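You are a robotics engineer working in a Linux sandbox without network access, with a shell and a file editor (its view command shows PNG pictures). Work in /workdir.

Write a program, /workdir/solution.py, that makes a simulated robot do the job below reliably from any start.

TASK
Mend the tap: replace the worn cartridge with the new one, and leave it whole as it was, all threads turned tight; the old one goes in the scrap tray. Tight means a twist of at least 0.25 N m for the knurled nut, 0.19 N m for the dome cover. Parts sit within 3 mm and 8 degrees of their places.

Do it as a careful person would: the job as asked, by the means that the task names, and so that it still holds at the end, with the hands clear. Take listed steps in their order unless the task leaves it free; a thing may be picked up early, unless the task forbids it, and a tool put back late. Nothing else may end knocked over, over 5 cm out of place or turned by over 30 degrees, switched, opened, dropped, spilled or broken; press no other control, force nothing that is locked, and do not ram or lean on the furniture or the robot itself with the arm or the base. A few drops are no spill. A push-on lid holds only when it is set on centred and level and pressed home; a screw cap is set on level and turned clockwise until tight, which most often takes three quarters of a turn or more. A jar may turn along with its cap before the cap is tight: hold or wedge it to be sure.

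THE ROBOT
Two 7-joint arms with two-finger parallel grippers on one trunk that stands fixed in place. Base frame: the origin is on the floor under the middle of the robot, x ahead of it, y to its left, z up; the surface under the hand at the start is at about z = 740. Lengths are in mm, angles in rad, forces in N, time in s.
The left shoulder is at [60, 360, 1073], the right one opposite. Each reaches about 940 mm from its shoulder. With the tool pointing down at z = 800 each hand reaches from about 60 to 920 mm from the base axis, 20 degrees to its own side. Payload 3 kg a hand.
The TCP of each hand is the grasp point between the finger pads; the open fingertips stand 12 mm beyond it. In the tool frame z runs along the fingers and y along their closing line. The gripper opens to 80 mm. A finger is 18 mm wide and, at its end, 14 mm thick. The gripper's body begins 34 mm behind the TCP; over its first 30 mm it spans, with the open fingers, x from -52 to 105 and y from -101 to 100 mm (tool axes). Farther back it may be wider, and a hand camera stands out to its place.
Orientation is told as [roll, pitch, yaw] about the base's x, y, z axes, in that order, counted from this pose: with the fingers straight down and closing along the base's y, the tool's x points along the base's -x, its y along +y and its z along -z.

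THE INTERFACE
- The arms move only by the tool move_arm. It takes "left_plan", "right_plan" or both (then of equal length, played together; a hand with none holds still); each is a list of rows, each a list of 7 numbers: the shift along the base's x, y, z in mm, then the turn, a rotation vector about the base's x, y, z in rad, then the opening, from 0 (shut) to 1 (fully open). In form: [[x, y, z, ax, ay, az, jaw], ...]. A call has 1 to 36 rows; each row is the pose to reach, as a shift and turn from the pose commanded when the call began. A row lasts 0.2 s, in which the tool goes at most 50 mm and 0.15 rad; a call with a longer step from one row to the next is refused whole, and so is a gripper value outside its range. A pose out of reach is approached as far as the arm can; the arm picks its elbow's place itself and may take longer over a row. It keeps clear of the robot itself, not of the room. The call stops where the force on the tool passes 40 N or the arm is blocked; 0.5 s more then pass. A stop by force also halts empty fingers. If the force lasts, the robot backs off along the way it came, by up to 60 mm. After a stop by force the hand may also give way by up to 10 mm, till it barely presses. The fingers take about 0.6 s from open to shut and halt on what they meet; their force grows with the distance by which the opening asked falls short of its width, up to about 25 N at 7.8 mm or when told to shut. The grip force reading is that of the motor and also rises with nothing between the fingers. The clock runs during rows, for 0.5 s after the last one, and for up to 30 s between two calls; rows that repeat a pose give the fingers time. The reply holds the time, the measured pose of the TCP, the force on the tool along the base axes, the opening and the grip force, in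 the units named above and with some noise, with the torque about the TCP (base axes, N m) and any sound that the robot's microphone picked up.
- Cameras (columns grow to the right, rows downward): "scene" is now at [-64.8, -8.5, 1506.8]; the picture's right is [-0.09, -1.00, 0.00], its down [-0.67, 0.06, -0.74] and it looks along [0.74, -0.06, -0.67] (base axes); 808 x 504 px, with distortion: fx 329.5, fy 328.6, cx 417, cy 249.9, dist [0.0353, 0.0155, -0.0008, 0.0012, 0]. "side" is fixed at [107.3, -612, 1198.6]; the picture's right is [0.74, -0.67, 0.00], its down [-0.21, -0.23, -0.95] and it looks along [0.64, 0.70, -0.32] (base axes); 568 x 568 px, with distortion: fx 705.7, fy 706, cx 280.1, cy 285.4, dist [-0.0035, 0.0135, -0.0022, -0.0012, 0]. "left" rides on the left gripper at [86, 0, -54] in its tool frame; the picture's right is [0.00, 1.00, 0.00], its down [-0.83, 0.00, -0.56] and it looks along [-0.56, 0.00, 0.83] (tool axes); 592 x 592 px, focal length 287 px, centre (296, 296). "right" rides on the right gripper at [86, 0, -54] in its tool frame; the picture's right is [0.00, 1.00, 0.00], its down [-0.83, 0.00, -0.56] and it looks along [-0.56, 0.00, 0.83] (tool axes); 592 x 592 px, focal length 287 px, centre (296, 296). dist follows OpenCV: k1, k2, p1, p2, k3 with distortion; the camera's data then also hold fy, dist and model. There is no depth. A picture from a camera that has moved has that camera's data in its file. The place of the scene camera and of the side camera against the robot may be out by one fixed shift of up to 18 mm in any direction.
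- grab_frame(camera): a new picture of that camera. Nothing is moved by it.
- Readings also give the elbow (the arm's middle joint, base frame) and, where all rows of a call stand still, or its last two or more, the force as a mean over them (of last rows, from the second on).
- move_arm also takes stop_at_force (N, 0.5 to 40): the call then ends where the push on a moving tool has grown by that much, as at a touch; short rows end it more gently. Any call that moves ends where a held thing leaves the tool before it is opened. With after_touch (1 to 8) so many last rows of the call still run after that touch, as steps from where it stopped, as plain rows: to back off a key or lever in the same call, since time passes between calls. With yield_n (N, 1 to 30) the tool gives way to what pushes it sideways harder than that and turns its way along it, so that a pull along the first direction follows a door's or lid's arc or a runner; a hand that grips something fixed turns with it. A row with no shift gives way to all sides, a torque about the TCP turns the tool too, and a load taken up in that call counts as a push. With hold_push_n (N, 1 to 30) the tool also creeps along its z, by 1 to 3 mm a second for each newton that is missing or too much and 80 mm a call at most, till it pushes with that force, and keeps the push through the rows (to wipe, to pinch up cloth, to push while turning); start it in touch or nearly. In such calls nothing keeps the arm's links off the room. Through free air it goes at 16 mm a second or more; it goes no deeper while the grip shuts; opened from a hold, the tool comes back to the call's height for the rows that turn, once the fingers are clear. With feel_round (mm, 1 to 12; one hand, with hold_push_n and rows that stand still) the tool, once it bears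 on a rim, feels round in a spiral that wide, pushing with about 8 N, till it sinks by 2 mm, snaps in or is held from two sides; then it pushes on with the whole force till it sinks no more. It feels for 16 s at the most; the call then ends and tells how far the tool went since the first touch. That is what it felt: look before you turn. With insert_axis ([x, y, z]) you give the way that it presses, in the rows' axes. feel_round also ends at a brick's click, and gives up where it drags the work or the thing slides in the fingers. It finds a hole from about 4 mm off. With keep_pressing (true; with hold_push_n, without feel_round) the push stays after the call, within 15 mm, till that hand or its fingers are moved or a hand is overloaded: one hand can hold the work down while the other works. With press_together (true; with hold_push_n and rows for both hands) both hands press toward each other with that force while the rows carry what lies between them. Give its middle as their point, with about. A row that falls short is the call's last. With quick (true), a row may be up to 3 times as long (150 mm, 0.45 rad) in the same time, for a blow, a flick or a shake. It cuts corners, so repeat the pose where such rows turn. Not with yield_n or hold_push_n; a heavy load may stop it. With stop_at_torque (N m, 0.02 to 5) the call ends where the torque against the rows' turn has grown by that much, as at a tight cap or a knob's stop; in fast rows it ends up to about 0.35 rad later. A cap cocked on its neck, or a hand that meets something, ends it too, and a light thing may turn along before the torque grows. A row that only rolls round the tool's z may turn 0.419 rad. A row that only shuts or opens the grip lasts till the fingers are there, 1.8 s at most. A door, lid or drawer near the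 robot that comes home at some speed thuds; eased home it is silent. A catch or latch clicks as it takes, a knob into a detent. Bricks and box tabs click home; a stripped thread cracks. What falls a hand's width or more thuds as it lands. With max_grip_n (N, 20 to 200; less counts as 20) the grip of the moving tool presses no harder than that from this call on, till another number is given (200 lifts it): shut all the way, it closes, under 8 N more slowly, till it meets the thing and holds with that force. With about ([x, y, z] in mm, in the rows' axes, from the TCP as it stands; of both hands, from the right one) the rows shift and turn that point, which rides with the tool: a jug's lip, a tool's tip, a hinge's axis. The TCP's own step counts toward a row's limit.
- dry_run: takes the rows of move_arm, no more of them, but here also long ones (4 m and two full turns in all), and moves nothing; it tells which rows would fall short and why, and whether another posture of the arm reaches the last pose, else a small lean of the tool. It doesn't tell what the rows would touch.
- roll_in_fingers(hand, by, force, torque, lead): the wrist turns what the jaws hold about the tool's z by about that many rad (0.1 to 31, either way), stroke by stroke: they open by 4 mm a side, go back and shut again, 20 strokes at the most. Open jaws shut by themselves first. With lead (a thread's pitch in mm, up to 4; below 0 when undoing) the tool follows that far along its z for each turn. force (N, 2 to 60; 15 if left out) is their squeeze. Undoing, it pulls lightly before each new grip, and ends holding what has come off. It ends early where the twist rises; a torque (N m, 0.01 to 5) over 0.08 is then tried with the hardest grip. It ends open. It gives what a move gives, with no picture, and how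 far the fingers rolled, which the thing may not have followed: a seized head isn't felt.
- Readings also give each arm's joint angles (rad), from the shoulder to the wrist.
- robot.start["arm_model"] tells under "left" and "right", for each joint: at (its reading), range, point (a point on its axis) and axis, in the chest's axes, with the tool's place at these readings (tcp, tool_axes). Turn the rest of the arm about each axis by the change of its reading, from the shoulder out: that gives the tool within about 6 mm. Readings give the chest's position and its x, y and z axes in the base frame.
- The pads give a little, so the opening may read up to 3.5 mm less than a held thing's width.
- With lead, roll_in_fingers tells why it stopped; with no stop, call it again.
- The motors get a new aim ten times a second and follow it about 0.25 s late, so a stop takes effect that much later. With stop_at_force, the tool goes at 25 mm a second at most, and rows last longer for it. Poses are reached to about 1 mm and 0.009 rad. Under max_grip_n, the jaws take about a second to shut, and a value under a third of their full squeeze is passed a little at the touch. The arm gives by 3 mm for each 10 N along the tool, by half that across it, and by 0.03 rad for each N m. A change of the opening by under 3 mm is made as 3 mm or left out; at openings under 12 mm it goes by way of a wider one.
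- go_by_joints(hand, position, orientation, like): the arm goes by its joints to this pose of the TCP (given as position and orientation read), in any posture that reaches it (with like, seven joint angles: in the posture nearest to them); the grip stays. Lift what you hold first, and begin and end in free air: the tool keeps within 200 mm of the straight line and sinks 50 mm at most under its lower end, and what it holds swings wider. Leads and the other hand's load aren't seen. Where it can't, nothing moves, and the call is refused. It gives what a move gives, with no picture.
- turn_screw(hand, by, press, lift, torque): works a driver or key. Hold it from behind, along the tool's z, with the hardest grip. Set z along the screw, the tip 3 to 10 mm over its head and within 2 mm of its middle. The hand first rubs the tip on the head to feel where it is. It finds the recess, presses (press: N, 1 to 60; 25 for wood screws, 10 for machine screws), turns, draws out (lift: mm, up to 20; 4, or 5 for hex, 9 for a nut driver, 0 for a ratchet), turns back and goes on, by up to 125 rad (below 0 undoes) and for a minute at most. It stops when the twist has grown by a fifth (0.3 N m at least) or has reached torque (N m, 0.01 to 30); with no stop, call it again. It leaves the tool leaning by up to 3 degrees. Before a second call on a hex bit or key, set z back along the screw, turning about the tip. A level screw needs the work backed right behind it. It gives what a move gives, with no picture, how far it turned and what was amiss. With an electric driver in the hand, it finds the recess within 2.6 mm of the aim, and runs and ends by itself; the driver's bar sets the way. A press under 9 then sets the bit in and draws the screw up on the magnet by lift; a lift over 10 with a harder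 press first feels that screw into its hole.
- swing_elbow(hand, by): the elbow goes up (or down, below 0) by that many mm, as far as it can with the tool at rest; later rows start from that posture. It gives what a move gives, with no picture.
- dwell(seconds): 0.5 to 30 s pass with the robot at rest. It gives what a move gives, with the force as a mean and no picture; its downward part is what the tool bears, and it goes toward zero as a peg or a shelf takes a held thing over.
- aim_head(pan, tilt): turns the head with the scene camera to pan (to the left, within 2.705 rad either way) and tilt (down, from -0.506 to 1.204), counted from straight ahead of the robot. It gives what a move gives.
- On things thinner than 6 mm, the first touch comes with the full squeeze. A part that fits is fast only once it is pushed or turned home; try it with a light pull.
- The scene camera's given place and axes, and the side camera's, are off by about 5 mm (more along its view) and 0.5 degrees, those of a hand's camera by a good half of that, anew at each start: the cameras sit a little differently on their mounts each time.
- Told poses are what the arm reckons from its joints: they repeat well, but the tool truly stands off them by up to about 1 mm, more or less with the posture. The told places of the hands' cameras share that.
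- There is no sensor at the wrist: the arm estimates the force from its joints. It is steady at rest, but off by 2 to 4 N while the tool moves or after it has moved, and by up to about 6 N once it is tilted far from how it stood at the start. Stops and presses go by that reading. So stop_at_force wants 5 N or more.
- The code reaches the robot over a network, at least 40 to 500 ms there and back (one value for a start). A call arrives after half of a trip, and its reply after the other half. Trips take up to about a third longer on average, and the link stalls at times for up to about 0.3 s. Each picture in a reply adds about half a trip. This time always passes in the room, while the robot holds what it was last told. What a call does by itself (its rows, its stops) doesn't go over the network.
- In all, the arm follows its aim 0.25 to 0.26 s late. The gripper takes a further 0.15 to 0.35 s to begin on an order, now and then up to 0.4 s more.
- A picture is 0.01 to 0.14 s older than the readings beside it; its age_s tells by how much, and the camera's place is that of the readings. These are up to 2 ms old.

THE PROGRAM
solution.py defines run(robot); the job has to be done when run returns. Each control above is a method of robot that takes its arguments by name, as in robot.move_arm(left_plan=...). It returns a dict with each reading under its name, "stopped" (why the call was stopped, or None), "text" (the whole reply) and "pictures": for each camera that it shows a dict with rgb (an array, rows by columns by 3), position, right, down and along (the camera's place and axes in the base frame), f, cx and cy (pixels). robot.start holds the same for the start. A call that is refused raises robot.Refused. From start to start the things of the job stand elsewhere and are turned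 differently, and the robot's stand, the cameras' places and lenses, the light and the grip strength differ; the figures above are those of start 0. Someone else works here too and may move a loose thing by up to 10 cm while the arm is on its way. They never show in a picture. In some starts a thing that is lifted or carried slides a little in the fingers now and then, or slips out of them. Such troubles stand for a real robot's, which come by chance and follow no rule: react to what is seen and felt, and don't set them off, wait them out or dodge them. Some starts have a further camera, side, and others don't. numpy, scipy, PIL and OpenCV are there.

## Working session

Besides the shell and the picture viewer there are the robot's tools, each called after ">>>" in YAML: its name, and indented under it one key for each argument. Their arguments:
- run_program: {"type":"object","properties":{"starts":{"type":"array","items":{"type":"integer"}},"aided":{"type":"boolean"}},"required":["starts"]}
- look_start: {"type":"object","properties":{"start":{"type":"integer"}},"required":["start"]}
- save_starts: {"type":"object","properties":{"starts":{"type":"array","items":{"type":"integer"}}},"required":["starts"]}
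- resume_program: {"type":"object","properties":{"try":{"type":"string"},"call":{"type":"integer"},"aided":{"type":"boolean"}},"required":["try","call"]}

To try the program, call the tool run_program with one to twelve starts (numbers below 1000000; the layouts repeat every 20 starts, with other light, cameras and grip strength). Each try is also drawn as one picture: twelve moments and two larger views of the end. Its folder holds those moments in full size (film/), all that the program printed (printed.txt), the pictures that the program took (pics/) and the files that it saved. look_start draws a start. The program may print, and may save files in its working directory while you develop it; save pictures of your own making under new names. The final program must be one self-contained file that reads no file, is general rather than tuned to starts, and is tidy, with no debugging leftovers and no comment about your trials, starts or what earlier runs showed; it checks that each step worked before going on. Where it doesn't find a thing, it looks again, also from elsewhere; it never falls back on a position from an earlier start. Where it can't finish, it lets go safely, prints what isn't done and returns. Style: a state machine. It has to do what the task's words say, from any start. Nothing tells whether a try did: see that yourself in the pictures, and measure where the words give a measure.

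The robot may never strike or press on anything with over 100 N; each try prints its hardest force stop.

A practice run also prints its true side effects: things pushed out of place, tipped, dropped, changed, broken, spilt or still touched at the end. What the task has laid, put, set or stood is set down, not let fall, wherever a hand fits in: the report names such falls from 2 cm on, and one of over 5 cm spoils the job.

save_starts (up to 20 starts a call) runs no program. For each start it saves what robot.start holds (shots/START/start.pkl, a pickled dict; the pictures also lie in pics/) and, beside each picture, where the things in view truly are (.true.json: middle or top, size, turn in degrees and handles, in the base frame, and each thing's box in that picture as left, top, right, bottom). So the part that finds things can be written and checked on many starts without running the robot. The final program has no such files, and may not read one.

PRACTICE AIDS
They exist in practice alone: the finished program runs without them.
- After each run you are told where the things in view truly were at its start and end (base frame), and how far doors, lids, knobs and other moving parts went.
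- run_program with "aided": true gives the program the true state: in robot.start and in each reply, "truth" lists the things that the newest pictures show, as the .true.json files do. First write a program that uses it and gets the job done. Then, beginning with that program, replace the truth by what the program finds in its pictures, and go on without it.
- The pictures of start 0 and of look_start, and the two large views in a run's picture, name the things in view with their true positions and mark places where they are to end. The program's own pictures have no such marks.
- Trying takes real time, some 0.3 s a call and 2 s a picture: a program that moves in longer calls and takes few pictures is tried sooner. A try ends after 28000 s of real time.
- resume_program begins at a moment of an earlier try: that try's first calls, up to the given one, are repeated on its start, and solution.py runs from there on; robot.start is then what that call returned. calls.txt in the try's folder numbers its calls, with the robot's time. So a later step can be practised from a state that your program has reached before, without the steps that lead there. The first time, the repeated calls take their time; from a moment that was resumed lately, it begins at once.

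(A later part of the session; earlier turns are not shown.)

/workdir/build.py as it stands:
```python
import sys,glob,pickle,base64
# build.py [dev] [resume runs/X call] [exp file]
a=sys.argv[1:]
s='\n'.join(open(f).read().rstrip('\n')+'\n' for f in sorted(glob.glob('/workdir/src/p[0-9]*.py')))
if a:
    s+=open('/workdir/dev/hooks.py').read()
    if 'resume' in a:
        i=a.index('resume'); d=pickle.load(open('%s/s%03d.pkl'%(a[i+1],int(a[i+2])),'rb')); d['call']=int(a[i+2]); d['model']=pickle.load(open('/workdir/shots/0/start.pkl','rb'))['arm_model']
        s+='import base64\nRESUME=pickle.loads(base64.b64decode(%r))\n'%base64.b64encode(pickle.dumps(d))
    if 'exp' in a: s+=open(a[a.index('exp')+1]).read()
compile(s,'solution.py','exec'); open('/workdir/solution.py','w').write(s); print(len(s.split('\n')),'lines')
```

```bash
cd /workdir && grep -E "STATE|CAL|TAP|HELD|LOCATE|TRAY|SPOT|SINK|PRINT|TRUTH|END|dry" runs/015_start7/log.txt | cut -c1-190 | head -120
```

```text
   0    0.0 STATE FIND_TAP None left
   4    6.8 STATE MEASURE None left
  16   25.7 CAL left [1.6 1.  1.2] [3.4 0.1 1.2] board 752.0 [640.9 195.4 756. ] yaw -180.0 tilt 0.0 ERR [0.9 0.4 4. ] 0.0 truetilt 0 [0.7, 0.65, 0.64, 0.71, 0.81]
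  19   29.3 SPOT [520.8 355.3 756. ]
  26   43.7 CAL left [ 1.6 -1.   4.1] [ 3.4 -0.1  1.4] board 752.4 [640.8 195.4 752.4] yaw -180.0 tilt 0.0 ERR [0.8 0.4 0.4] 0.0 truetilt 0 stale [0.7, 0.65, 0.64, 0.7, 0.82]
  26   43.7 STATE FIND_KIT None left
  33   51.1 LOCATE new cartridge [503.7   6.4 752.4] yaw -45.2 tilt 0.0 ERR [0.7 0.3 0.4] -0.2 truetilt 0
  40   57.6 TRAY [ 621.2 -135.3  752.4] yaw 87.9 tilt 0.0 ERR [ 1.2 -0.3  0.4] -92.1 truetilt 0
  40   57.6 STATE CHOOSE None left
  40   57.6 STATE TAKE_OFF lever left
  43   62.6 SPOT [480.8 375.4 752.4]
  46   67.7 TAP [640.8 195.3 752.4] yaw -180.0 tilt 0.0 ERR [0.8 0.3 0.4] 0.0 truetilt 0 [0.82, 0.92]
  55   80.1 HELD lever True [ 0.7 -0.2 -0. ] tilt 0.8 | [640.8 196.7 907.4] yaw 179.8 tilt 0.5 ERR [0.5 0.7 1.4] -0.2 truetilt 1
  55   80.1 STATE PUT_DOWN lever left
  60   89.3 HELD lever False [ 2.9  0.7 -0.5] tilt 4.2 | [483.  376.1 790.9] yaw -22.1 tilt 3.7 ERR [0.4 0.4 6.9] -0.1 truetilt 4
  66   99.3 STATE CHOOSE lever left
  66   99.3 STATE TAKE_OFF dome cover left
  69  101.7 TRUTH MOVED mixer lever [519.0, 361.0, 805.0] 68.0 -> [516.0, 361.0, 769.0] 67.0 0
  69  101.7 SPOT [640.6 375.3 752.4]
  72  106.2 TAP [641.2 195.6 752.4] yaw -179.9 tilt 0.0 ERR [1.2 0.6 0.4] 0.1 truetilt 0 [0.78, 0.75]
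 110  171.3 HELD dome cover True [1.6 0.3 1. ] tilt 0.5 | [642.9 196.3 908.9] yaw -179.9 tilt 0.2 ERR [0.9 0.3 0.9] -97.9 truetilt 0
 110  171.3 STATE PUT_DOWN dome cover left
 115  176.9 HELD dome cover True [1.5 0.6 0.4] tilt 0.3 | [641.9 375.6 791.9] yaw 149.4 tilt 0.3 ERR [0.9 0.6 0.9] -98.6 truetilt 0
 121  187.1 STATE CHOOSE dome cover left
 121  187.1 STATE TAKE_OFF knurled nut left
 124  190.3 TRUTH MOVED dome cover [641.0, 375.0, 804.0] -22.0 -> [640.0, 375.0, 764.0] -22.0 0
 124  190.3 SPOT [601.5  15.5 752.4]
 127  194.8 TAP [641.5 195.4 752.4] yaw -179.9 tilt 0.0 ERR [1.5 0.4 0.4] 0.1 truetilt 0 [0.77, 0.58]
 177  281.6 HELD knurled nut True [ 0.7  0.2 -0.3] tilt 0.9 | [641.4 196.3 908.1] yaw -179.8 tilt 1.0 ERR [0.4 0.3 1.1] -76.8 truetilt 1
 177  281.6 STATE PUT_DOWN knurled nut left
 182  291.0 HELD knurled nut True [-0.8 -0.1 -1. ] tilt 1.1 | [602.5  16.2 792.7] yaw 12.2 tilt 1.3 ERR [1.5 0.2 1.7] -81.8 truetilt 1
 188  301.4 STATE CHOOSE knurled nut left
 188  301.4 STATE TAKE_OFF worn cartridge left
 191  306.8 TRUTH MOVED knurled nut [601.0, 16.0, 799.0] -176.0 -> [600.0, 16.0, 759.0] -176.0 0
 191  306.8 TAP [641.9 195.4 752.4] yaw -179.8 tilt 0.0 ERR [0.9 0.4 0.4] 0.2 truetilt 0 [0.77, 0.92]
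 199  318.3 HELD worn cartridge True [ 1.2  0.4 -0.2] tilt 0.3 | [642.1 195.8 873.3] yaw 178.7 tilt 0.6 ERR [ 1.6 -0.2  0.3] -1.3 truetilt 0
 199  318.3 STATE PUT_DOWN worn cartridge left
 203  323.2 TRAY [ 621.5 -134.8  752.4] yaw 87.9 tilt 0.0 ERR [1.5 0.2 0.4] -92.1 truetilt 0
 207  328.0 HELD worn cartridge True [ 1.1  1.3 -0.6] tilt 0.5 | [ 606.9 -121.5  795.2] yaw 148.9 tilt 0.5 ERR [ 1.6 -0.7 -0.8] -1.1 truetilt 0
 213  338.6 STATE CHOOSE worn cartridge left
 213  338.6 STATE PICK_UP new cartridge left
 216  340.1 TRUTH MOVED worn cartridge [604.0, -120.0, 832.0] -120.0 -> [603.0, -121.0, 792.0] -120.0 0
 216  340.1 LOCATE new cartridge [504.    6.3 752.4] yaw -45.1 tilt 0.0 ERR [1.1 0.2 0.4] -0.1 truetilt 0
 225  350.5 HELD new cartridge True [ 1.2  0.6 -0.3] tilt 0.3 | [504.2   5.8 764.1] yaw -46.0 tilt 0.5 ERR [ 1.3 -0.3  0.1] -1.0 truetilt 1
 225  350.5 STATE SEAT new cartridge left
 229  358.4 TAP [641.6 195.6 752.4] yaw -179.8 tilt 0.0 ERR [0.6 0.6 0.4] 0.2 truetilt 0 [0.86, 0.83]
 232  361.4 HELD new cartridge True [ 0.3 -0.4 -0.6] tilt 0.5 | [640.8 196.8 876.1] yaw -179.2 tilt 0.5 ERR [0.3 0.7 0.1] -0.2 truetilt 0
 241  378.8 SINK True foot [-0.7  0.5 -0.6]
 241  378.8 STATE FASTEN new cartridge left
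 246  383.7 TAP [641.7 195.5 752.4] yaw -179.8 tilt 0.0 ERR [0.7 0.5 0.4] 0.2 truetilt 0 [0.88, 0.91]
 246  383.7 STATE CHOOSE new cartridge left
 246  383.7 STATE PICK_UP knurled nut left
 249  386.3 LOCATE knurled nut [601.2  16.  752.5] yaw 0.0 tilt 0.0 ERR [1.2 0.  0.5] -94.0 truetilt 0
 258  399.9 HELD knurled nut True [0.5 0.3 0.3] tilt 0.6 | [601.   16.7 764.4] yaw -0.0 tilt 0.5 ERR [-0.   0.7  0.4] -94.0 truetilt 0
 258  399.9 STATE SEAT knurled nut left
 262  405.8 TAP [641.8 195.5 752.4] yaw -179.8 tilt 0.0 ERR [0.8 0.5 0.4] 0.2 truetilt 0 [0.83, 0.92]
 265  408.7 HELD knurled nut True [0.5 0.5 0.6] tilt 0.6 | [642.4 195.8 909.8] yaw 53.7 tilt 0.5 ERR [0.4 0.8 0.8] -93.3 truetilt 0
 270  420.6 SINK True foot [-0.7  0.6 -0. ]
 270  420.6 STATE FASTEN knurled nut left
 327  517.2 PRINT The knurled nut is tight at 0.63 N m.
 331  521.0 TAP [642.4 196.2 752.4] yaw -179.8 tilt 0.0 ERR [1.4 0.2 0.4] 0.2 truetilt 0 [0.77, 0.67]
 331  521.0 STATE CHOOSE knurled nut left
 331  521.0 STATE PICK_UP dome cover left
 335  526.2 LOCATE dome cover [641.5 375.1 752.2] yaw 0.0 tilt 0.0 ERR [0.5 0.1 0.2] 112.0 truetilt 0
 345  538.1 HELD dome cover True [-0.4  0.5 -0.3] tilt 0.2 | [641.4 375.5 763.8] yaw 0.0 tilt 0.2 ERR [0.4 0.5 0.8] 112.0 truetilt 0
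 345  538.1 STATE SEAT dome cover left
 347  540.7 PRINT SEAT: the left hand did not get where it should
 347  540.7 STATE RECOVER dome cover left
 350  543.3 PRINT RECOVER: the dome cover has slipped out of the fingers
 350  543.3 STATE RECOVER dome cover left
 350  543.3 STATE CHOOSE dome cover left
 350  543.3 STATE PICK_UP dome cover left
 356  546.7 LOCATE dome cover [641.2 376.8 752.1] yaw 0.0 tilt 0.0 ERR [1.2 0.8 0.1] 112.0 truetilt 0
 365  557.4 HELD dome cover True [-0.3  0.7  1.1] tilt 0.4 | [641.1 377.3 765.2] yaw 0.0 tilt 0.2 ERR [0.1 0.3 1.2] 112.0 truetilt 0
 365  557.4 STATE SEAT dome cover left
 367  559.4 PRINT SEAT: the left hand did not get where it should
 367  559.4 STATE RECOVER dome cover left
 370  562.1 PRINT RECOVER: the dome cover has slipped out of the fingers
 370  562.1 STATE RECOVER dome cover left
 370  562.1 STATE CHOOSE dome cover left
 370  562.1 STATE PICK_UP dome cover left
 376  565.4 LOCATE dome cover [641.3 375.9 752.1] yaw 0.0 tilt 0.0 ERR [ 1.3 -0.1  0.1] 111.0 truetilt 0
 385  576.2 HELD dome cover True [-0.1  0.4  0. ] tilt 0.1 | [641.  375.9 764.7] yaw -0.0 tilt 0.2 ERR [ 1.  -0.1  0.7] 111.0 truetilt 0
 385  576.2 STATE SEAT dome cover left
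 389  581.0 TAP [642.6 196.2 752.4] yaw -179.8 tilt 0.0 ERR [1.6 0.2 0.4] 0.2 truetilt 0 [0.77, 0.67]
 392  583.7 HELD dome cover True [0.2 0.1 0.5] tilt 0.2 | [642.6 196.  910.6] yaw 30.9 tilt 0.3 ERR [0.6 0.  0.6] 110.9 truetilt 0
 397  595.4 SINK True foot [-0.3  0.2  0.8]
 397  595.4 STATE FASTEN dome cover left
 596  856.5 PRINT The dome cover is tight at 0.34 N m.
 600  859.5 TRUTH MOVED old mixer tap [577.0, 196.0, 810.0] -90.0 -> [580.0, 202.0, 810.0] -95.0 0
 600  859.5 TAP [644.4 196.1 752.4] yaw 175.0 tilt 0.0 ERR [ 0.6 -0.3  0.4] -0.0 truetilt 0 [0.8, 0.75]
 600  859.5 STATE CHOOSE dome cover left
 600  859.5 STATE PICK_UP lever left
 603  862.5 LOCATE lever [481.1 376.1 752.3] yaw -22.2 tilt 0.0 ERR [ 0.3 -0.2  0.3] 0.8 truetilt 0
 612  874.0 HELD lever True [ 0.3  0.5 -0.6] tilt 0.3 | [481.7 376.7 764.2] yaw -23.0 tilt 0.2 ERR [0.8 0.3 0.2] 0.0 truetilt 0
 612  874.0 STATE SEAT lever left
 616  882.5 TAP [644.4 196.5 752.4] yaw 175.1 tilt 0.0 ERR [0.6 0.1 0.4] 0.1 truetilt 0 [0.89, 0.92]
 619  885.3 HELD lever True [-1.3 -0.4 -1.2] tilt 0.3 | [646.6 197.2 910.1] yaw 175.3 tilt 0.4 ERR [0.5 0.6 0.1] 0.3 truetilt 0
 622  891.6 SINK True foot [ 0.  -0.2 -0.4]
 622  891.6 STATE FASTEN lever left
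 639  912.4 TAP [644.2 196.3 752.4] yaw 175.1 tilt 0.0 ERR [ 0.5 -0.1  0.4] 0.1 truetilt 0 [0.8, 0.97]
 639  912.4 STATE CHOOSE lever left
 639  912.4 STATE INSPECT lever left
 641  919.8 PRINT The tap is mended.
 641  919.8 END cpu 13
```

```bash
cd /workdir && ls && wc -l src/* dev/* build.py && cat src/p0_head.py src/p1_kit.py
```

```text
build.py
dev
log.txt
pics
runs
shots
solution.py
src
start0
tab.py
v
    87 src/p0_head.py
   137 src/p1_kit.py
   321 src/p2_sight.py
   149 src/p3_arm.py
   717 src/p4_job.py
   153 dev/a1.py
    59 dev/base.py
    17 dev/e1.py
    18 dev/e10.py
    13 dev/e11.py
    14 dev/e12.py
    22 dev/e2.py
    18 dev/e3.py
    27 dev/e4.py
    30 dev/e5.py
    23 dev/e6.py
    14 dev/e7.py
    17 dev/e8.py
    21 dev/e9.py
    71 dev/geo.py
    90 dev/hooks.py
    23 dev/lib.py
    16 dev/mont.py
    11 build.py
  2068 total
"""Replace the worn cartridge of a mixer tap and put the tap together again.

The program is a state machine (class Job).  Things are found by laying edge
and colour models of the kit's parts over the pictures.  Lengths are in mm,
angles in rad, forces in N.  A part's own frame has its origin in the middle of
its foot and its x axis along its lug, handle or spout.
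"""
from dataclasses import dataclass, field
from enum import Enum, auto

import cv2
import numpy as np
from scipy.spatial.transform import Rotation

UP = np.array([0.0, 0.0, 1.0])
TABLE_HEIGHT = 740.0
BOARD_THICKNESS = 12.0


class Trouble(Exception):
    """A step did not work; the state machine decides how to go on."""


# ------------------------------------------------------------------ geometry

def turned(yaw):
    return Rotation.from_rotvec([0.0, 0.0, yaw]).as_matrix()


def heading(yaw):
    return np.array([np.cos(yaw), np.sin(yaw), 0.0])


def wrapped(angle):
    return (angle + np.pi) % (2 * np.pi) - np.pi


def at_height(point, z):
    return np.array([point[0], point[1], z], float)


def apart(a, b):
    """Horizontal distance between two points."""
    return float(np.hypot(a[0] - b[0], a[1] - b[1]))


def span(half, step):
    count = int(round(half / step))
    return np.arange(-count, count + 1) * step


def lattice(xs, ys, zs=(0.0,)):
    return np.stack(np.meshgrid(xs, ys, zs), -1).reshape(-1, 3).astype(float)


@dataclass(eq=False)
class Pose:
    position: np.ndarray
    axes: np.ndarray

    @property
    def yaw(self):
        return float(np.arctan2(self.axes[1, 0], self.axes[0, 0]))

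    @property
    def tilt(self):
        return float(np.arccos(np.clip(self.axes[2, 2], -1, 1)))

    def outward(self, points):
        """From this frame into the base frame."""
        return np.asarray(points, float) @ self.axes.T + self.position

    def inward(self, points):
        """From the base frame into this frame."""
        return (np.asarray(points, float) - self.position) @ self.axes

    def times(self, other):
        return Pose(self.outward(other.position), self.axes @ other.axes)

    def seen_from(self, frame):
        return Pose(frame.inward(self.position), frame.axes.T @ self.axes)

    def nudged(self, change):
        """Shifted by change[:3] and turned by change[3:], in the base's axes."""
        return Pose(self.position + change[:3],
                    Rotation.from_rotvec(change[3:6]).as_matrix() @ self.axes)


# ------------------------------------------------------------------- the kit

def ring(radius, z, count=40, centre=(0.0, 0.0)):
    """Edge points of a level circle: rows of a point and its tangent."""
    a = (np.arange(count) + 0.5) * 2 * np.pi / count
    return np.c_[centre[0] + radius * np.cos(a), centre[1] + radius * np.sin(a),
                 np.full(count, z), -np.sin(a), np.cos(a), np.zeros(count)]


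def line(start, end, count):
    start, way = np.array(start, float), np.subtract(end, start)
    share = (np.arange(count)[:, None] + 0.5) / count
    return np.c_[start + share * way, np.tile(way / np.linalg.norm(way), (count, 1))]


def path(corners, count):
    return np.vstack([line(a, b, count) for a, b in zip(corners, corners[1:])])


def rectangle(x0, x1, half_y, z, count):
    return path([(x0, -half_y, z), (x1, -half_y, z), (x1, half_y, z),
                 (x0, half_y, z), (x0, -half_y, z)], count)


@dataclass(eq=False)
class Shape:
    """What a camera sees of a thing, in the thing's own frame."""
    edges: np.ndarray
    solids: list = field(default_factory=list)   # tubes: inner and outer radius, foot, top
    skins: list = field(default_factory=list)    # pairs of a material and points on it

    def raised(self, z):
        return Shape(self.edges + [0, 0, z, 0, 0, 0],
                     [(a, b, foot + z, top + z) for a, b, foot, top in self.solids],
                     [(material, points[:, :3] + z * UP) for material, points in self.skins])

    def __add__(self, other):
        return Shape(np.vstack([self.edges, other.edges]), self.solids + other.solids,
                     self.skins + other.skins)

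    def visible(self, points, eye):
        rays = eye - points[:, :3]
        rays /= np.linalg.norm(rays, axis=1, keepdims=True)
        probes = points[:, None, :3] + rays[:, None] * np.arange(1.5, 150, 1.5)[:, None]
        radius, z = np.hypot(probes[..., 0], probes[..., 1]), probes[..., 2]
        free = np.ones(len(points), bool)
        for inner, outer, foot, top in self.solids:
            free &= ~((radius > inner) & (radius < outer - 0.4)
                      & (z > foot + 0.4) & (z < top - 0.4)).any(1)
        return free

    def seen_from(self, eye):
        """The shape without what it hides of itself from this point."""
        skins = [(material, points[self.visible(points, eye)]) for material, points in self.skins]
        return Shape(self.edges[self.visible(self.edges, eye)], self.solids,
                     [skin for skin in skins if len(skin[1])])


@dataclass(eq=False)
class Part:
    name: str
    shape: Shape
    width: float            # where the fingers take it
    radius: float
    height: float
    grip: float             # TCP above its foot
    seat: float             # its foot above the tap's foot when it is home
    key: Shape = None       # what tells which way it points
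    turns: float = 0.0      # length of its thread
    tight: float = 0.0      # twist that the task asks for, N m


def cartridge(name, material):
    lug = path([(17.4, -3.4, 37), (20.3, -3.4, 37), (20.3, 3.4, 37), (17.4, 3.4, 37)], 3)
    stem = rectangle(-4.45, 4.45, 4.45, 71.5, 4)
    solids = [(-1, 17.4, 0, 38), (-1, 12.3, 37, 52), (-1, 5, 51, 71)]
    body = Shape(np.vstack([ring(17.4, 38), ring(12.3, 52, 28), ring(17.3, 0)]), solids,
                 [(material, np.vstack([ring(15, 38, 10), ring(9, 52, 8)]))])
    key = Shape(np.vstack([lug, lug, stem]), solids,
                [(material, line((19, -3, 37), (19, 3, 37), 3))])
    return Part(name, body, width=24.5, radius=20, height=72, grip=52, seat=78, key=key)


HANDLE_LENGTH = 100.0
LEVER = Part(
    'lever',
    Shape(np.vstack([ring(20, 23, 48), ring(21.8, 0)]), [(-1, 20, 0, 23), (-1, 21.8, 0, 8), (-1, 10, 22, 25)],
          [('chrome', ring(14, 25, 12))]),
    width=44, radius=22, height=34, grip=15, seat=133,
    key=Shape(np.vstack([ring(1.8, 26.6, 8, (8, 4)), ring(1.8, 26.6, 8, (8, -4)),
                         line((25, 8.4, 22.8), (99, 8.1, 34.4), 12),
                         line((25, -8.4, 22.8), (99, -8.1, 34.4), 12),
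                         line((99, -8, 34.4), (99, 8, 34.4), 4)]),
              skins=[('chrome', line((30, 0, 24), (95, 0, 34), 6))]))
DOME = Part(
    'dome cover',
    Shape(np.vstack([ring(26, 21.3), ring(14.25, 25.1), ring(27.5, 0)]),
          [(14.7, 27.5, 0, 19), (14.7, 20, 18, 24.5)], [('chrome', ring(20, 24, 12))]),
    width=55, radius=28, height=25, grip=15, seat=104, turns=2, tight=0.19)
NUT = Part(
    'knurled nut',
    Shape(np.vstack([ring(23.75, 14.2), ring(12.9, 14.2), ring(24.2, 0)]),
          [(13.3, 24.2, 0, 14)], [('brass', ring(18.5, 14, 12))]),
    width=48.5, radius=25, height=14, grip=13.5, seat=106, turns=3, tight=0.25)
WORN = cartridge('worn cartridge', 'beige')
NEW = cartridge('new cartridge', 'blue')
PITCH = 1.5

BLOCK_HEIGHT = 32.0
BLOCK = Shape(rectangle(-55, 84.7, 99.8, BLOCK_HEIGHT, 20), [(-1, 27.3, 30, 104)],
              [('oak', lattice((-35, 15, 65), (-80, -55, 55, 80), (BLOCK_HEIGHT,)))])
BODY = Shape(np.vstack([ring(27.1, 104), ring(20.9, 115), ring(18.7, 115.5)]),
             [(18.9, 20.9, 103, 115)])
COLLAR_HEIGHT = 116.0
SPOUT_LENGTH = 175.0
SPOUT_HEIGHT = 100.0
TRAY_HEIGHT = 28.0
TRAY = Shape(rectangle(-64, 64, 54, TRAY_HEIGHT, 12),
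             skins=[('red', lattice((-45, 0, 45), (-35, 0, 35), (15,)))])


def whole(part):
    return part.shape + part.key if part.key else part.shape


def tap_shape(stack):
    """The tap on its block with these parts in their places."""
    shape = BLOCK + BODY
    for part in stack:
        seated = whole(part).raised(part.seat)
        if part.turns:
            seated.solids = [(-1, *solid[1:]) for solid in seated.solids]
        shape = shape + Shape(seated.edges, seated.solids,
                              seated.skins if part is stack[-1] else [])
    return shape
```

```bash
cd /workdir && cat src/p2_sight.py
```

```text
# --------------------------------------------------------------------- sight

# Materials by their tint, which is (log R/G, log G/B) less that of the board.
MATERIALS = {
    'board': lambda u, v: (abs(u - 0.04) < 0.13) & (abs(v - 0.04) < 0.11),
    'beige': lambda u, v: (abs(u - 0.04) < 0.2) & (abs(v - 0.04) < 0.2),
    'oak': lambda u, v: (u > 0.02) & (u < 0.35) & (v > 0.07) & (v < 0.35),
    'brass': lambda u, v: (u < 0.3) & (v > 0.2),
    'chrome': lambda u, v: (u > -0.25) & (u < 0.03) & (v > -0.36) & (v < -0.07),
    'blue': lambda u, v: (u < -0.25) & (v < -0.42),
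    'red': lambda u, v: (u > 0.25) & (v < 0.08),
}
HAND_COVERS_FROM_ROW = 530


def grain_of(image, blur):
    """Each pixel's edge direction as a complex number of twice its angle; small where no edge is."""
    red, green, blue = cv2.split(cv2.GaussianBlur(image, (0, 0), blur))
    doubled, power = 0, (0.02 / (0.5 + blur)) ** 2
    for channel in ((red + green + blue) / 3, red - green, green - blue):
        gx, gy = (cv2.Sobel(channel, cv2.CV_32F, *order) / 8 for order in ((1, 0), (0, 1)))
        doubled, power = doubled + (gy - 1j * gx) ** 2, power + gx * gx + gy * gy
    return doubled / power


class View:
    """A picture with its camera.  `mount` corrects the camera's told place and axes."""

    def __init__(self, picture, on_hand, mount=np.zeros(6), board_tint=np.zeros(2)):
        self.rgb = np.asarray(picture['rgb'])
        self.told = Pose(np.array(picture['position'], float),
                         Rotation.from_matrix(np.c_[picture['right'], picture['down'],
                                                    picture['along']]).as_matrix())
        self.focal = np.array([picture['f'], picture.get('fy', picture['f'])])
        self.centre = np.array([picture['cx'], picture['cy']])
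        self.distortion = picture.get('dist')
        rows, columns = self.rgb.shape[:2]
        self.size = np.array([columns, HAND_COVERS_FROM_ROW if on_hand else rows])
        smooth = cv2.GaussianBlur(self.rgb.astype(np.float32), (0, 0), 0.7)
        self.lab = cv2.cvtColor(smooth / 255, cv2.COLOR_RGB2Lab)
        self.log = np.log(smooth + 8)
        self.tint = cv2.GaussianBlur(-np.diff(self.log, axis=2), (0, 0), 0.8) - board_tint
        self.grains = {}
        self.remount(mount)

    def remount(self, mount):
        self.camera = self.told.times(Pose(mount[:3], Rotation.from_rotvec(mount[3:]).as_matrix()))

    def project(self, points):
        local = self.camera.inward(points)
        flat = local[..., :2] / np.maximum(local[..., 2:], 1.0)
        if self.distortion is not None:
            k1, k2, p1, p2, k3 = self.distortion
            x, y = flat[..., :1], flat[..., 1:]
            r2 = np.minimum(x * x + y * y, 4.0)
            flat = flat * (1 + r2 * (k1 + r2 * (k2 + r2 * k3))) + np.concatenate(
                [2 * p1 * x * y + p2 * (r2 + 2 * x * x), p1 * (r2 + 2 * y * y) + 2 * p2 * x * y], -1)
        return flat * self.focal + self.centre

    def project_edges(self, points, tangents):
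        pixels = self.project(points)
        along = self.project(points + 0.1 * tangents) - pixels
        return pixels, along / (np.linalg.norm(along, axis=-1, keepdims=True) + 1e-9)

    def shows(self, pixels, margin=0):
        return ((pixels >= margin) & (pixels <= self.size - 1 - margin)).all(-1)

    def sample(self, image, pixels):
        index = np.rint(np.clip(pixels, 0, self.size - 1)).astype(int)
        return image[index[..., 1], index[..., 0]]

    def made_of(self, material, points):
        pixels = self.project(points)
        tint = self.sample(self.tint, pixels)
        return MATERIALS[material](tint[..., 0], tint[..., 1]) & self.shows(pixels)

    def usual_tint(self, points):
        """The tint of the brighter half of these points."""
        pixels = self.project(points)
        pixels = pixels[self.shows(pixels)]
        if len(pixels) < 20:
            return np.zeros(2)
        light = self.sample(self.log, pixels).sum(1)
        return np.median(self.sample(self.tint, pixels)[light >= np.median(light)], axis=0)

    def grain(self, blur):
        blur = round(max(blur, 0.5) * 2) / 2
        if blur not in self.grains:
            self.grains[blur] = grain_of(self.log, blur)
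        return self.grains[blur]

    def nearest_edges(self, points, tangents, reach):
        """Where the picture has an edge across each model point: place, normal, weight."""
        pixels, along = self.project_edges(points, tangents)
        normals = along[:, ::-1] * [1, -1]
        steps = span(reach + 1, 0.5)
        profile = 0
        for side in (-1.5, 0.0, 1.5):
            probes = (pixels + side * along)[:, None] + steps[:, None] * normals[:, None]
            probes = np.clip(probes, -10, 2000).astype(np.float32)
            profile = profile + cv2.remap(self.lab, probes[..., 0], probes[..., 1], cv2.INTER_LINEAR) / 3
        slope = np.linalg.norm((profile[:, 2:] - profile[:, :-2]) * [1, 1.5, 1.5], axis=2)
        before, here, after, steps = slope[:, :-2], slope[:, 1:-1], slope[:, 2:], steps[2:-2]
        merit = ((here >= before) & (here > after)) * np.minimum(here, 12) * np.exp(-(steps / reach) ** 2)
        best = merit.argmax(1)
        a, b, c = (values[np.arange(len(best)), best] for values in (before, here, after))
        offset = steps[best] + np.clip(0.25 * (a - c) / np.minimum(a - 2 * b + c, -1e-6), -0.5, 0.5)
        found = (merit.max(1) > 0) & (b > 1.0) & self.shows(pixels, reach + 2)
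        return pixels + offset[:, None] * normals, normals, found * np.minimum(b / 6, 1)


def skin_match(view, shape, positions, axes):
    """The share of a shape's coloured points that look right, for each position."""
    shares = [view.made_of(material, positions[:, None] + points[:, :3] @ axes.T).mean(1)
              for material, points in shape.skins]
    return np.mean(shares, axis=0) if shares else np.ones(len(positions))


def edge_match(view, shape, positions, axes, blur):
    """How well the picture's edges run along the shape's, up to 1, for each position."""
    pixels, along = view.project_edges(positions[:, None] + shape.edges[:, :3] @ axes.T,
                                       shape.edges[:, 3:] @ axes.T)
    direction = (along[..., 0] - 1j * along[..., 1]) ** 2
    return ((view.sample(view.grain(blur), pixels) * direction).real * view.shows(pixels)).mean(1)


def match(view, shape, pose):
    """Edge and colour match of a shape at one pose."""
    shape, place = shape.seen_from(pose.inward(view.camera.position)), pose.position[None]
    return (float(edge_match(view, shape, place, pose.axes, 0.5)[0]),
            float(skin_match(view, shape, place, pose.axes)[0]))


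def sweep(view, shape, positions, rotations, step, count=1):
    """The best few of all these poses of a shape; the positions lie `step` apart."""
    middle = positions.mean(0)
    blur = 0.4 * step * view.focal[0] / np.linalg.norm(middle - view.camera.position)
    scored = []
    for axes in rotations:
        seen = shape.seen_from(Pose(middle, axes).inward(view.camera.position))
        skin = skin_match(view, seen, positions, axes)
        likely = np.flatnonzero(skin >= 0.6 * skin.max())
        likely = likely[np.argsort(-skin[likely], kind='stable')[:20000]]
        score = edge_match(view, seen, positions[likely], axes, blur) + 0.4 * skin[likely]
        scored += [(score[i], positions[likely[i]], axes) for i in np.argsort(-score)[:20 * count]]
    best = []
    for _, position, axes in sorted(scored, key=lambda entry: -entry[0]):
        if all(np.linalg.norm(position - pose.position) > 4 * step for pose in best):
            best.append(Pose(position, axes))
            if len(best) == count:
                break
    return best


def adjust(layout, spread, reaches=(5, 4, 3, 2, 2)):
    """Robust least squares on edges.

    layout(change) yields (view, edges, pose) for a change of the unknowns, and
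    `spread` tells how far each unknown may be off.  Returns the best change.
    """
    spread = np.asarray(spread, float)
    free = np.eye(len(spread))[spread > 0] * spread
    state = np.zeros(len(free))
    for reach in reaches:
        targets = [view.nearest_edges(pose.outward(edges[:, :3]), edges[:, 3:] @ pose.axes.T, reach)
                   for view, edges, pose in layout(state @ free)]

        def misses(values):
            return np.concatenate([((view.project(pose.outward(edges[:, :3])) - places) * normals).sum(1)
                                   for (view, edges, pose), (places, normals, _)
                                   in zip(layout(values @ free), targets)])

        miss = misses(state)
        slopes = np.stack([(misses(state + 1e-3 * unit) - miss) * 1e3 for unit in np.eye(len(free))], 1)
        trust = np.concatenate([target[2] for target in targets])
        step = np.zeros(len(free))
        for _ in range(6):
            weight = trust * np.clip(1 - ((miss + slopes @ step) / max(0.8 * reach, 1.5)) ** 2, 0, 1) ** 2
            step = -np.linalg.solve(slopes.T @ (slopes * weight[:, None]) + np.eye(len(free)),
                                    slopes.T @ (weight * miss) + state)
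        state = state + step
    return state @ free


def refine(view, shape, pose, spread):
    """The pose near this one at which the shape fits the picture best."""
    edges = shape.seen_from(pose.inward(view.camera.position)).edges
    return pose.nudged(adjust(lambda change: [(view, edges, pose.nudged(change))], spread))


def calibrate(views, shape, pose, height_spread):
    """From several views of one thing: the camera's mount and the thing's pose."""
    edges = [shape.seen_from(pose.inward(view.camera.position)).edges for view in views]

    def layout(change):
        for view, seen in zip(views, edges):
            view.remount(change[6:])
            yield view, seen, pose.nudged(change)

    change = adjust(layout, [5, 5, height_spread, 0, 0, 0.05] + [3] * 3 + [0.005] * 3,
                    reaches=(12, 10, 8, 6, 4, 3, 2, 2))
    for view in views:
        view.remount(change[6:])
    return change[6:], pose.nudged(change)


def all_yaws(step, within=np.pi, about=0.0):
    return [turned(about + yaw) for yaw in span(within, step)]


def find_flat(view, shape, centre, half, step, rotations, height_spread=0.3, count=3):
    """The best (match, pose) of a shape that stands at the centre's height, or None."""
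    positions = centre + lattice(span(half, step), span(half, step))
    positions = positions[view.shows(view.project(positions + shape.edges[:, 2].mean() * UP))]
    if not len(positions):
        return None
    spread = [step + 2, step + 2, height_spread, 0, 0, 0.1 * (len(rotations) > 1)]
    found = []
    for pose in sweep(view, shape, positions, rotations, step, count):
        pose = refine(view, shape, pose, spread)
        found.append((match(view, shape, pose), pose))
    return best_of(found)


def find_rectangles(view, material, length, width, centre, half, count):
    """Poses of the level rectangles of this size and material that stand out best round a point."""
    cell = 3.0
    steps, reach = span(half, cell), span(np.hypot(length, width) / 2 + 2 * cell, cell)
    points = centre + lattice(steps, steps)
    pixels = view.project(points).reshape(len(steps), -1, 2)
    plan = cv2.remap(view.log, np.clip(pixels, -10, 2000).astype(np.float32), None, cv2.INTER_LINEAR)
    grain = grain_of(plan, 1.0) * view.shows(pixels, 3)
    colour = view.made_of(material, points).reshape(grain.shape).astype(np.float32)
    best, yaws = np.zeros(grain.shape), np.zeros(grain.shape)
    for yaw in np.arange(0, np.pi, 0.05):
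        local = abs(lattice(reach, reach) @ turned(yaw)).reshape(len(reach), -1, 3)
        past_end, past_side = local[..., 0] - length / 2, local[..., 1] - width / 2
        sides, ends = (abs(past_side) < cell) & (past_end < 0), (abs(past_end) < cell) & (past_side < 0)
        inside = (past_end < 0) & (past_side < 0)
        along = (grain * np.exp(-2j * yaw)).real.astype(np.float32)
        score = (cv2.filter2D(along, -1, (sides / sides.sum() - ends / ends.sum()) / 2)
                 + 0.3 * cv2.filter2D(colour, -1, inside / inside.sum()))
        yaws[score > best] = yaw
        best = np.maximum(best, score)
    best, found = best.ravel(), []
    while len(found) < count and best.max() > 0.35:
        top = best.argmax()
        found.append(Pose(points[top], turned(yaws.ravel()[top])))
        best[np.linalg.norm(points - points[top], axis=1) < 30] = 0
    return found


def best_of(found):
    found = [entry for entry in found if entry]
    return max(found, key=lambda entry: entry[0][0] + 0.4 * entry[0][1]) if found else None


def find_tap(view, stack, centre, half):
    """The best (match, pose) of the tap within `half` of this point on the board, or None."""
    shape, found = tap_shape(stack), []
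    for block in find_rectangles(view, 'oak', 140, 200, centre + BLOCK_HEIGHT * UP, half + 130, 3):
        for yaw in (block.yaw, block.yaw + np.pi):
            axis = at_height(block.position - 15 * heading(yaw), centre[2])
            found.append(find_flat(view, shape, axis, 21, 3.0, all_yaws(0.04, 0.08, yaw), 4, 2))
    return best_of(found)


def track_tap(view, stack, last):
    """The tap's pose if it is about where it was, else None."""
    shape = tap_shape(stack)
    found = find_flat(view, shape, last.position, 6, 1.0, all_yaws(0.02, 0.08, last.yaw), count=1)
    return found[1] if found and found[0][0] > 0.4 else None


def find_tray(view, centre, half):
    """The tray's pose within `half` of this point on the board, or None."""
    found = best_of(
        find_flat(view, TRAY, at_height(rim.position, centre[2]), 9, 3.0, all_yaws(0.05, 0.1, rim.yaw), count=1)
        for rim in find_rectangles(view, 'red', 128, 108, centre + TRAY_HEIGHT * UP, half + 90, 3))
    return found[1] if found and min(found[0]) > 0.35 else None


def find_standing(view, part, centre, half):
    """The pose of a part that stands upright within `half` of this point, or None."""
    found = find_flat(view, part.shape, centre, half, 2.0 if half > 20 else 1.0, [np.eye(3)])
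    if not found or found[0][0] < 0.4 or found[0][1] < 0.4:
        return None
    pose = found[1]
    if part.key:
        pose, = sweep(view, part.key, pose.position[None], all_yaws(0.035), 0.7)
        pose = refine(view, whole(part), pose, [1, 1, 0.3, 0, 0, 0.05])
    return pose


def recheck(view, shape, pose):
    """The pose of a thing if it still stands within a few millimetres of this one, else None."""
    found = find_flat(view, Shape(shape.edges, shape.solids), pose.position, 5, 1.0, [pose.axes], count=1)
    return found[1] if found and found[0][0] > 0.4 else None


def find_held(view, part, hand, expected):
    """A held part's pose in the hand's frame, or None.  It may have slid or tipped."""
    shape = whole(part)
    near_axis = np.hypot(*shape.edges[:, :2].T) < 40
    shape = Shape(shape.edges[near_axis], shape.solids).raised(-part.grip)
    pivot, best = hand.times(expected).outward(part.grip * UP), None
    for slide, lean in ((3, 0.0), (12, 0.42)):
        slides = lattice(span(slide, 1.0), span(1, 1.0), span(slide, 1.0)) @ hand.axes.T
        rotations = [hand.axes @ Rotation.from_rotvec([0, angle, 0]).as_matrix() @ expected.axes
                     for angle in span(lean, 0.07)]
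        pose, = sweep(view, shape, pivot + slides, rotations, 1.0)
        pose = refine(view, shape, pose, [2, 2, 2, 0.02, 0.02, 0.05 * bool(part.key)])
        quality = match(view, shape, pose)[0]
        if best is None or quality > best[0] + 0.08:
            best = quality, pose
        if quality > 0.7:
            break
    foot = best[1].times(Pose(-part.grip * UP, np.eye(3)))
    return foot.seen_from(hand) if best[0] > 0.3 else None
```

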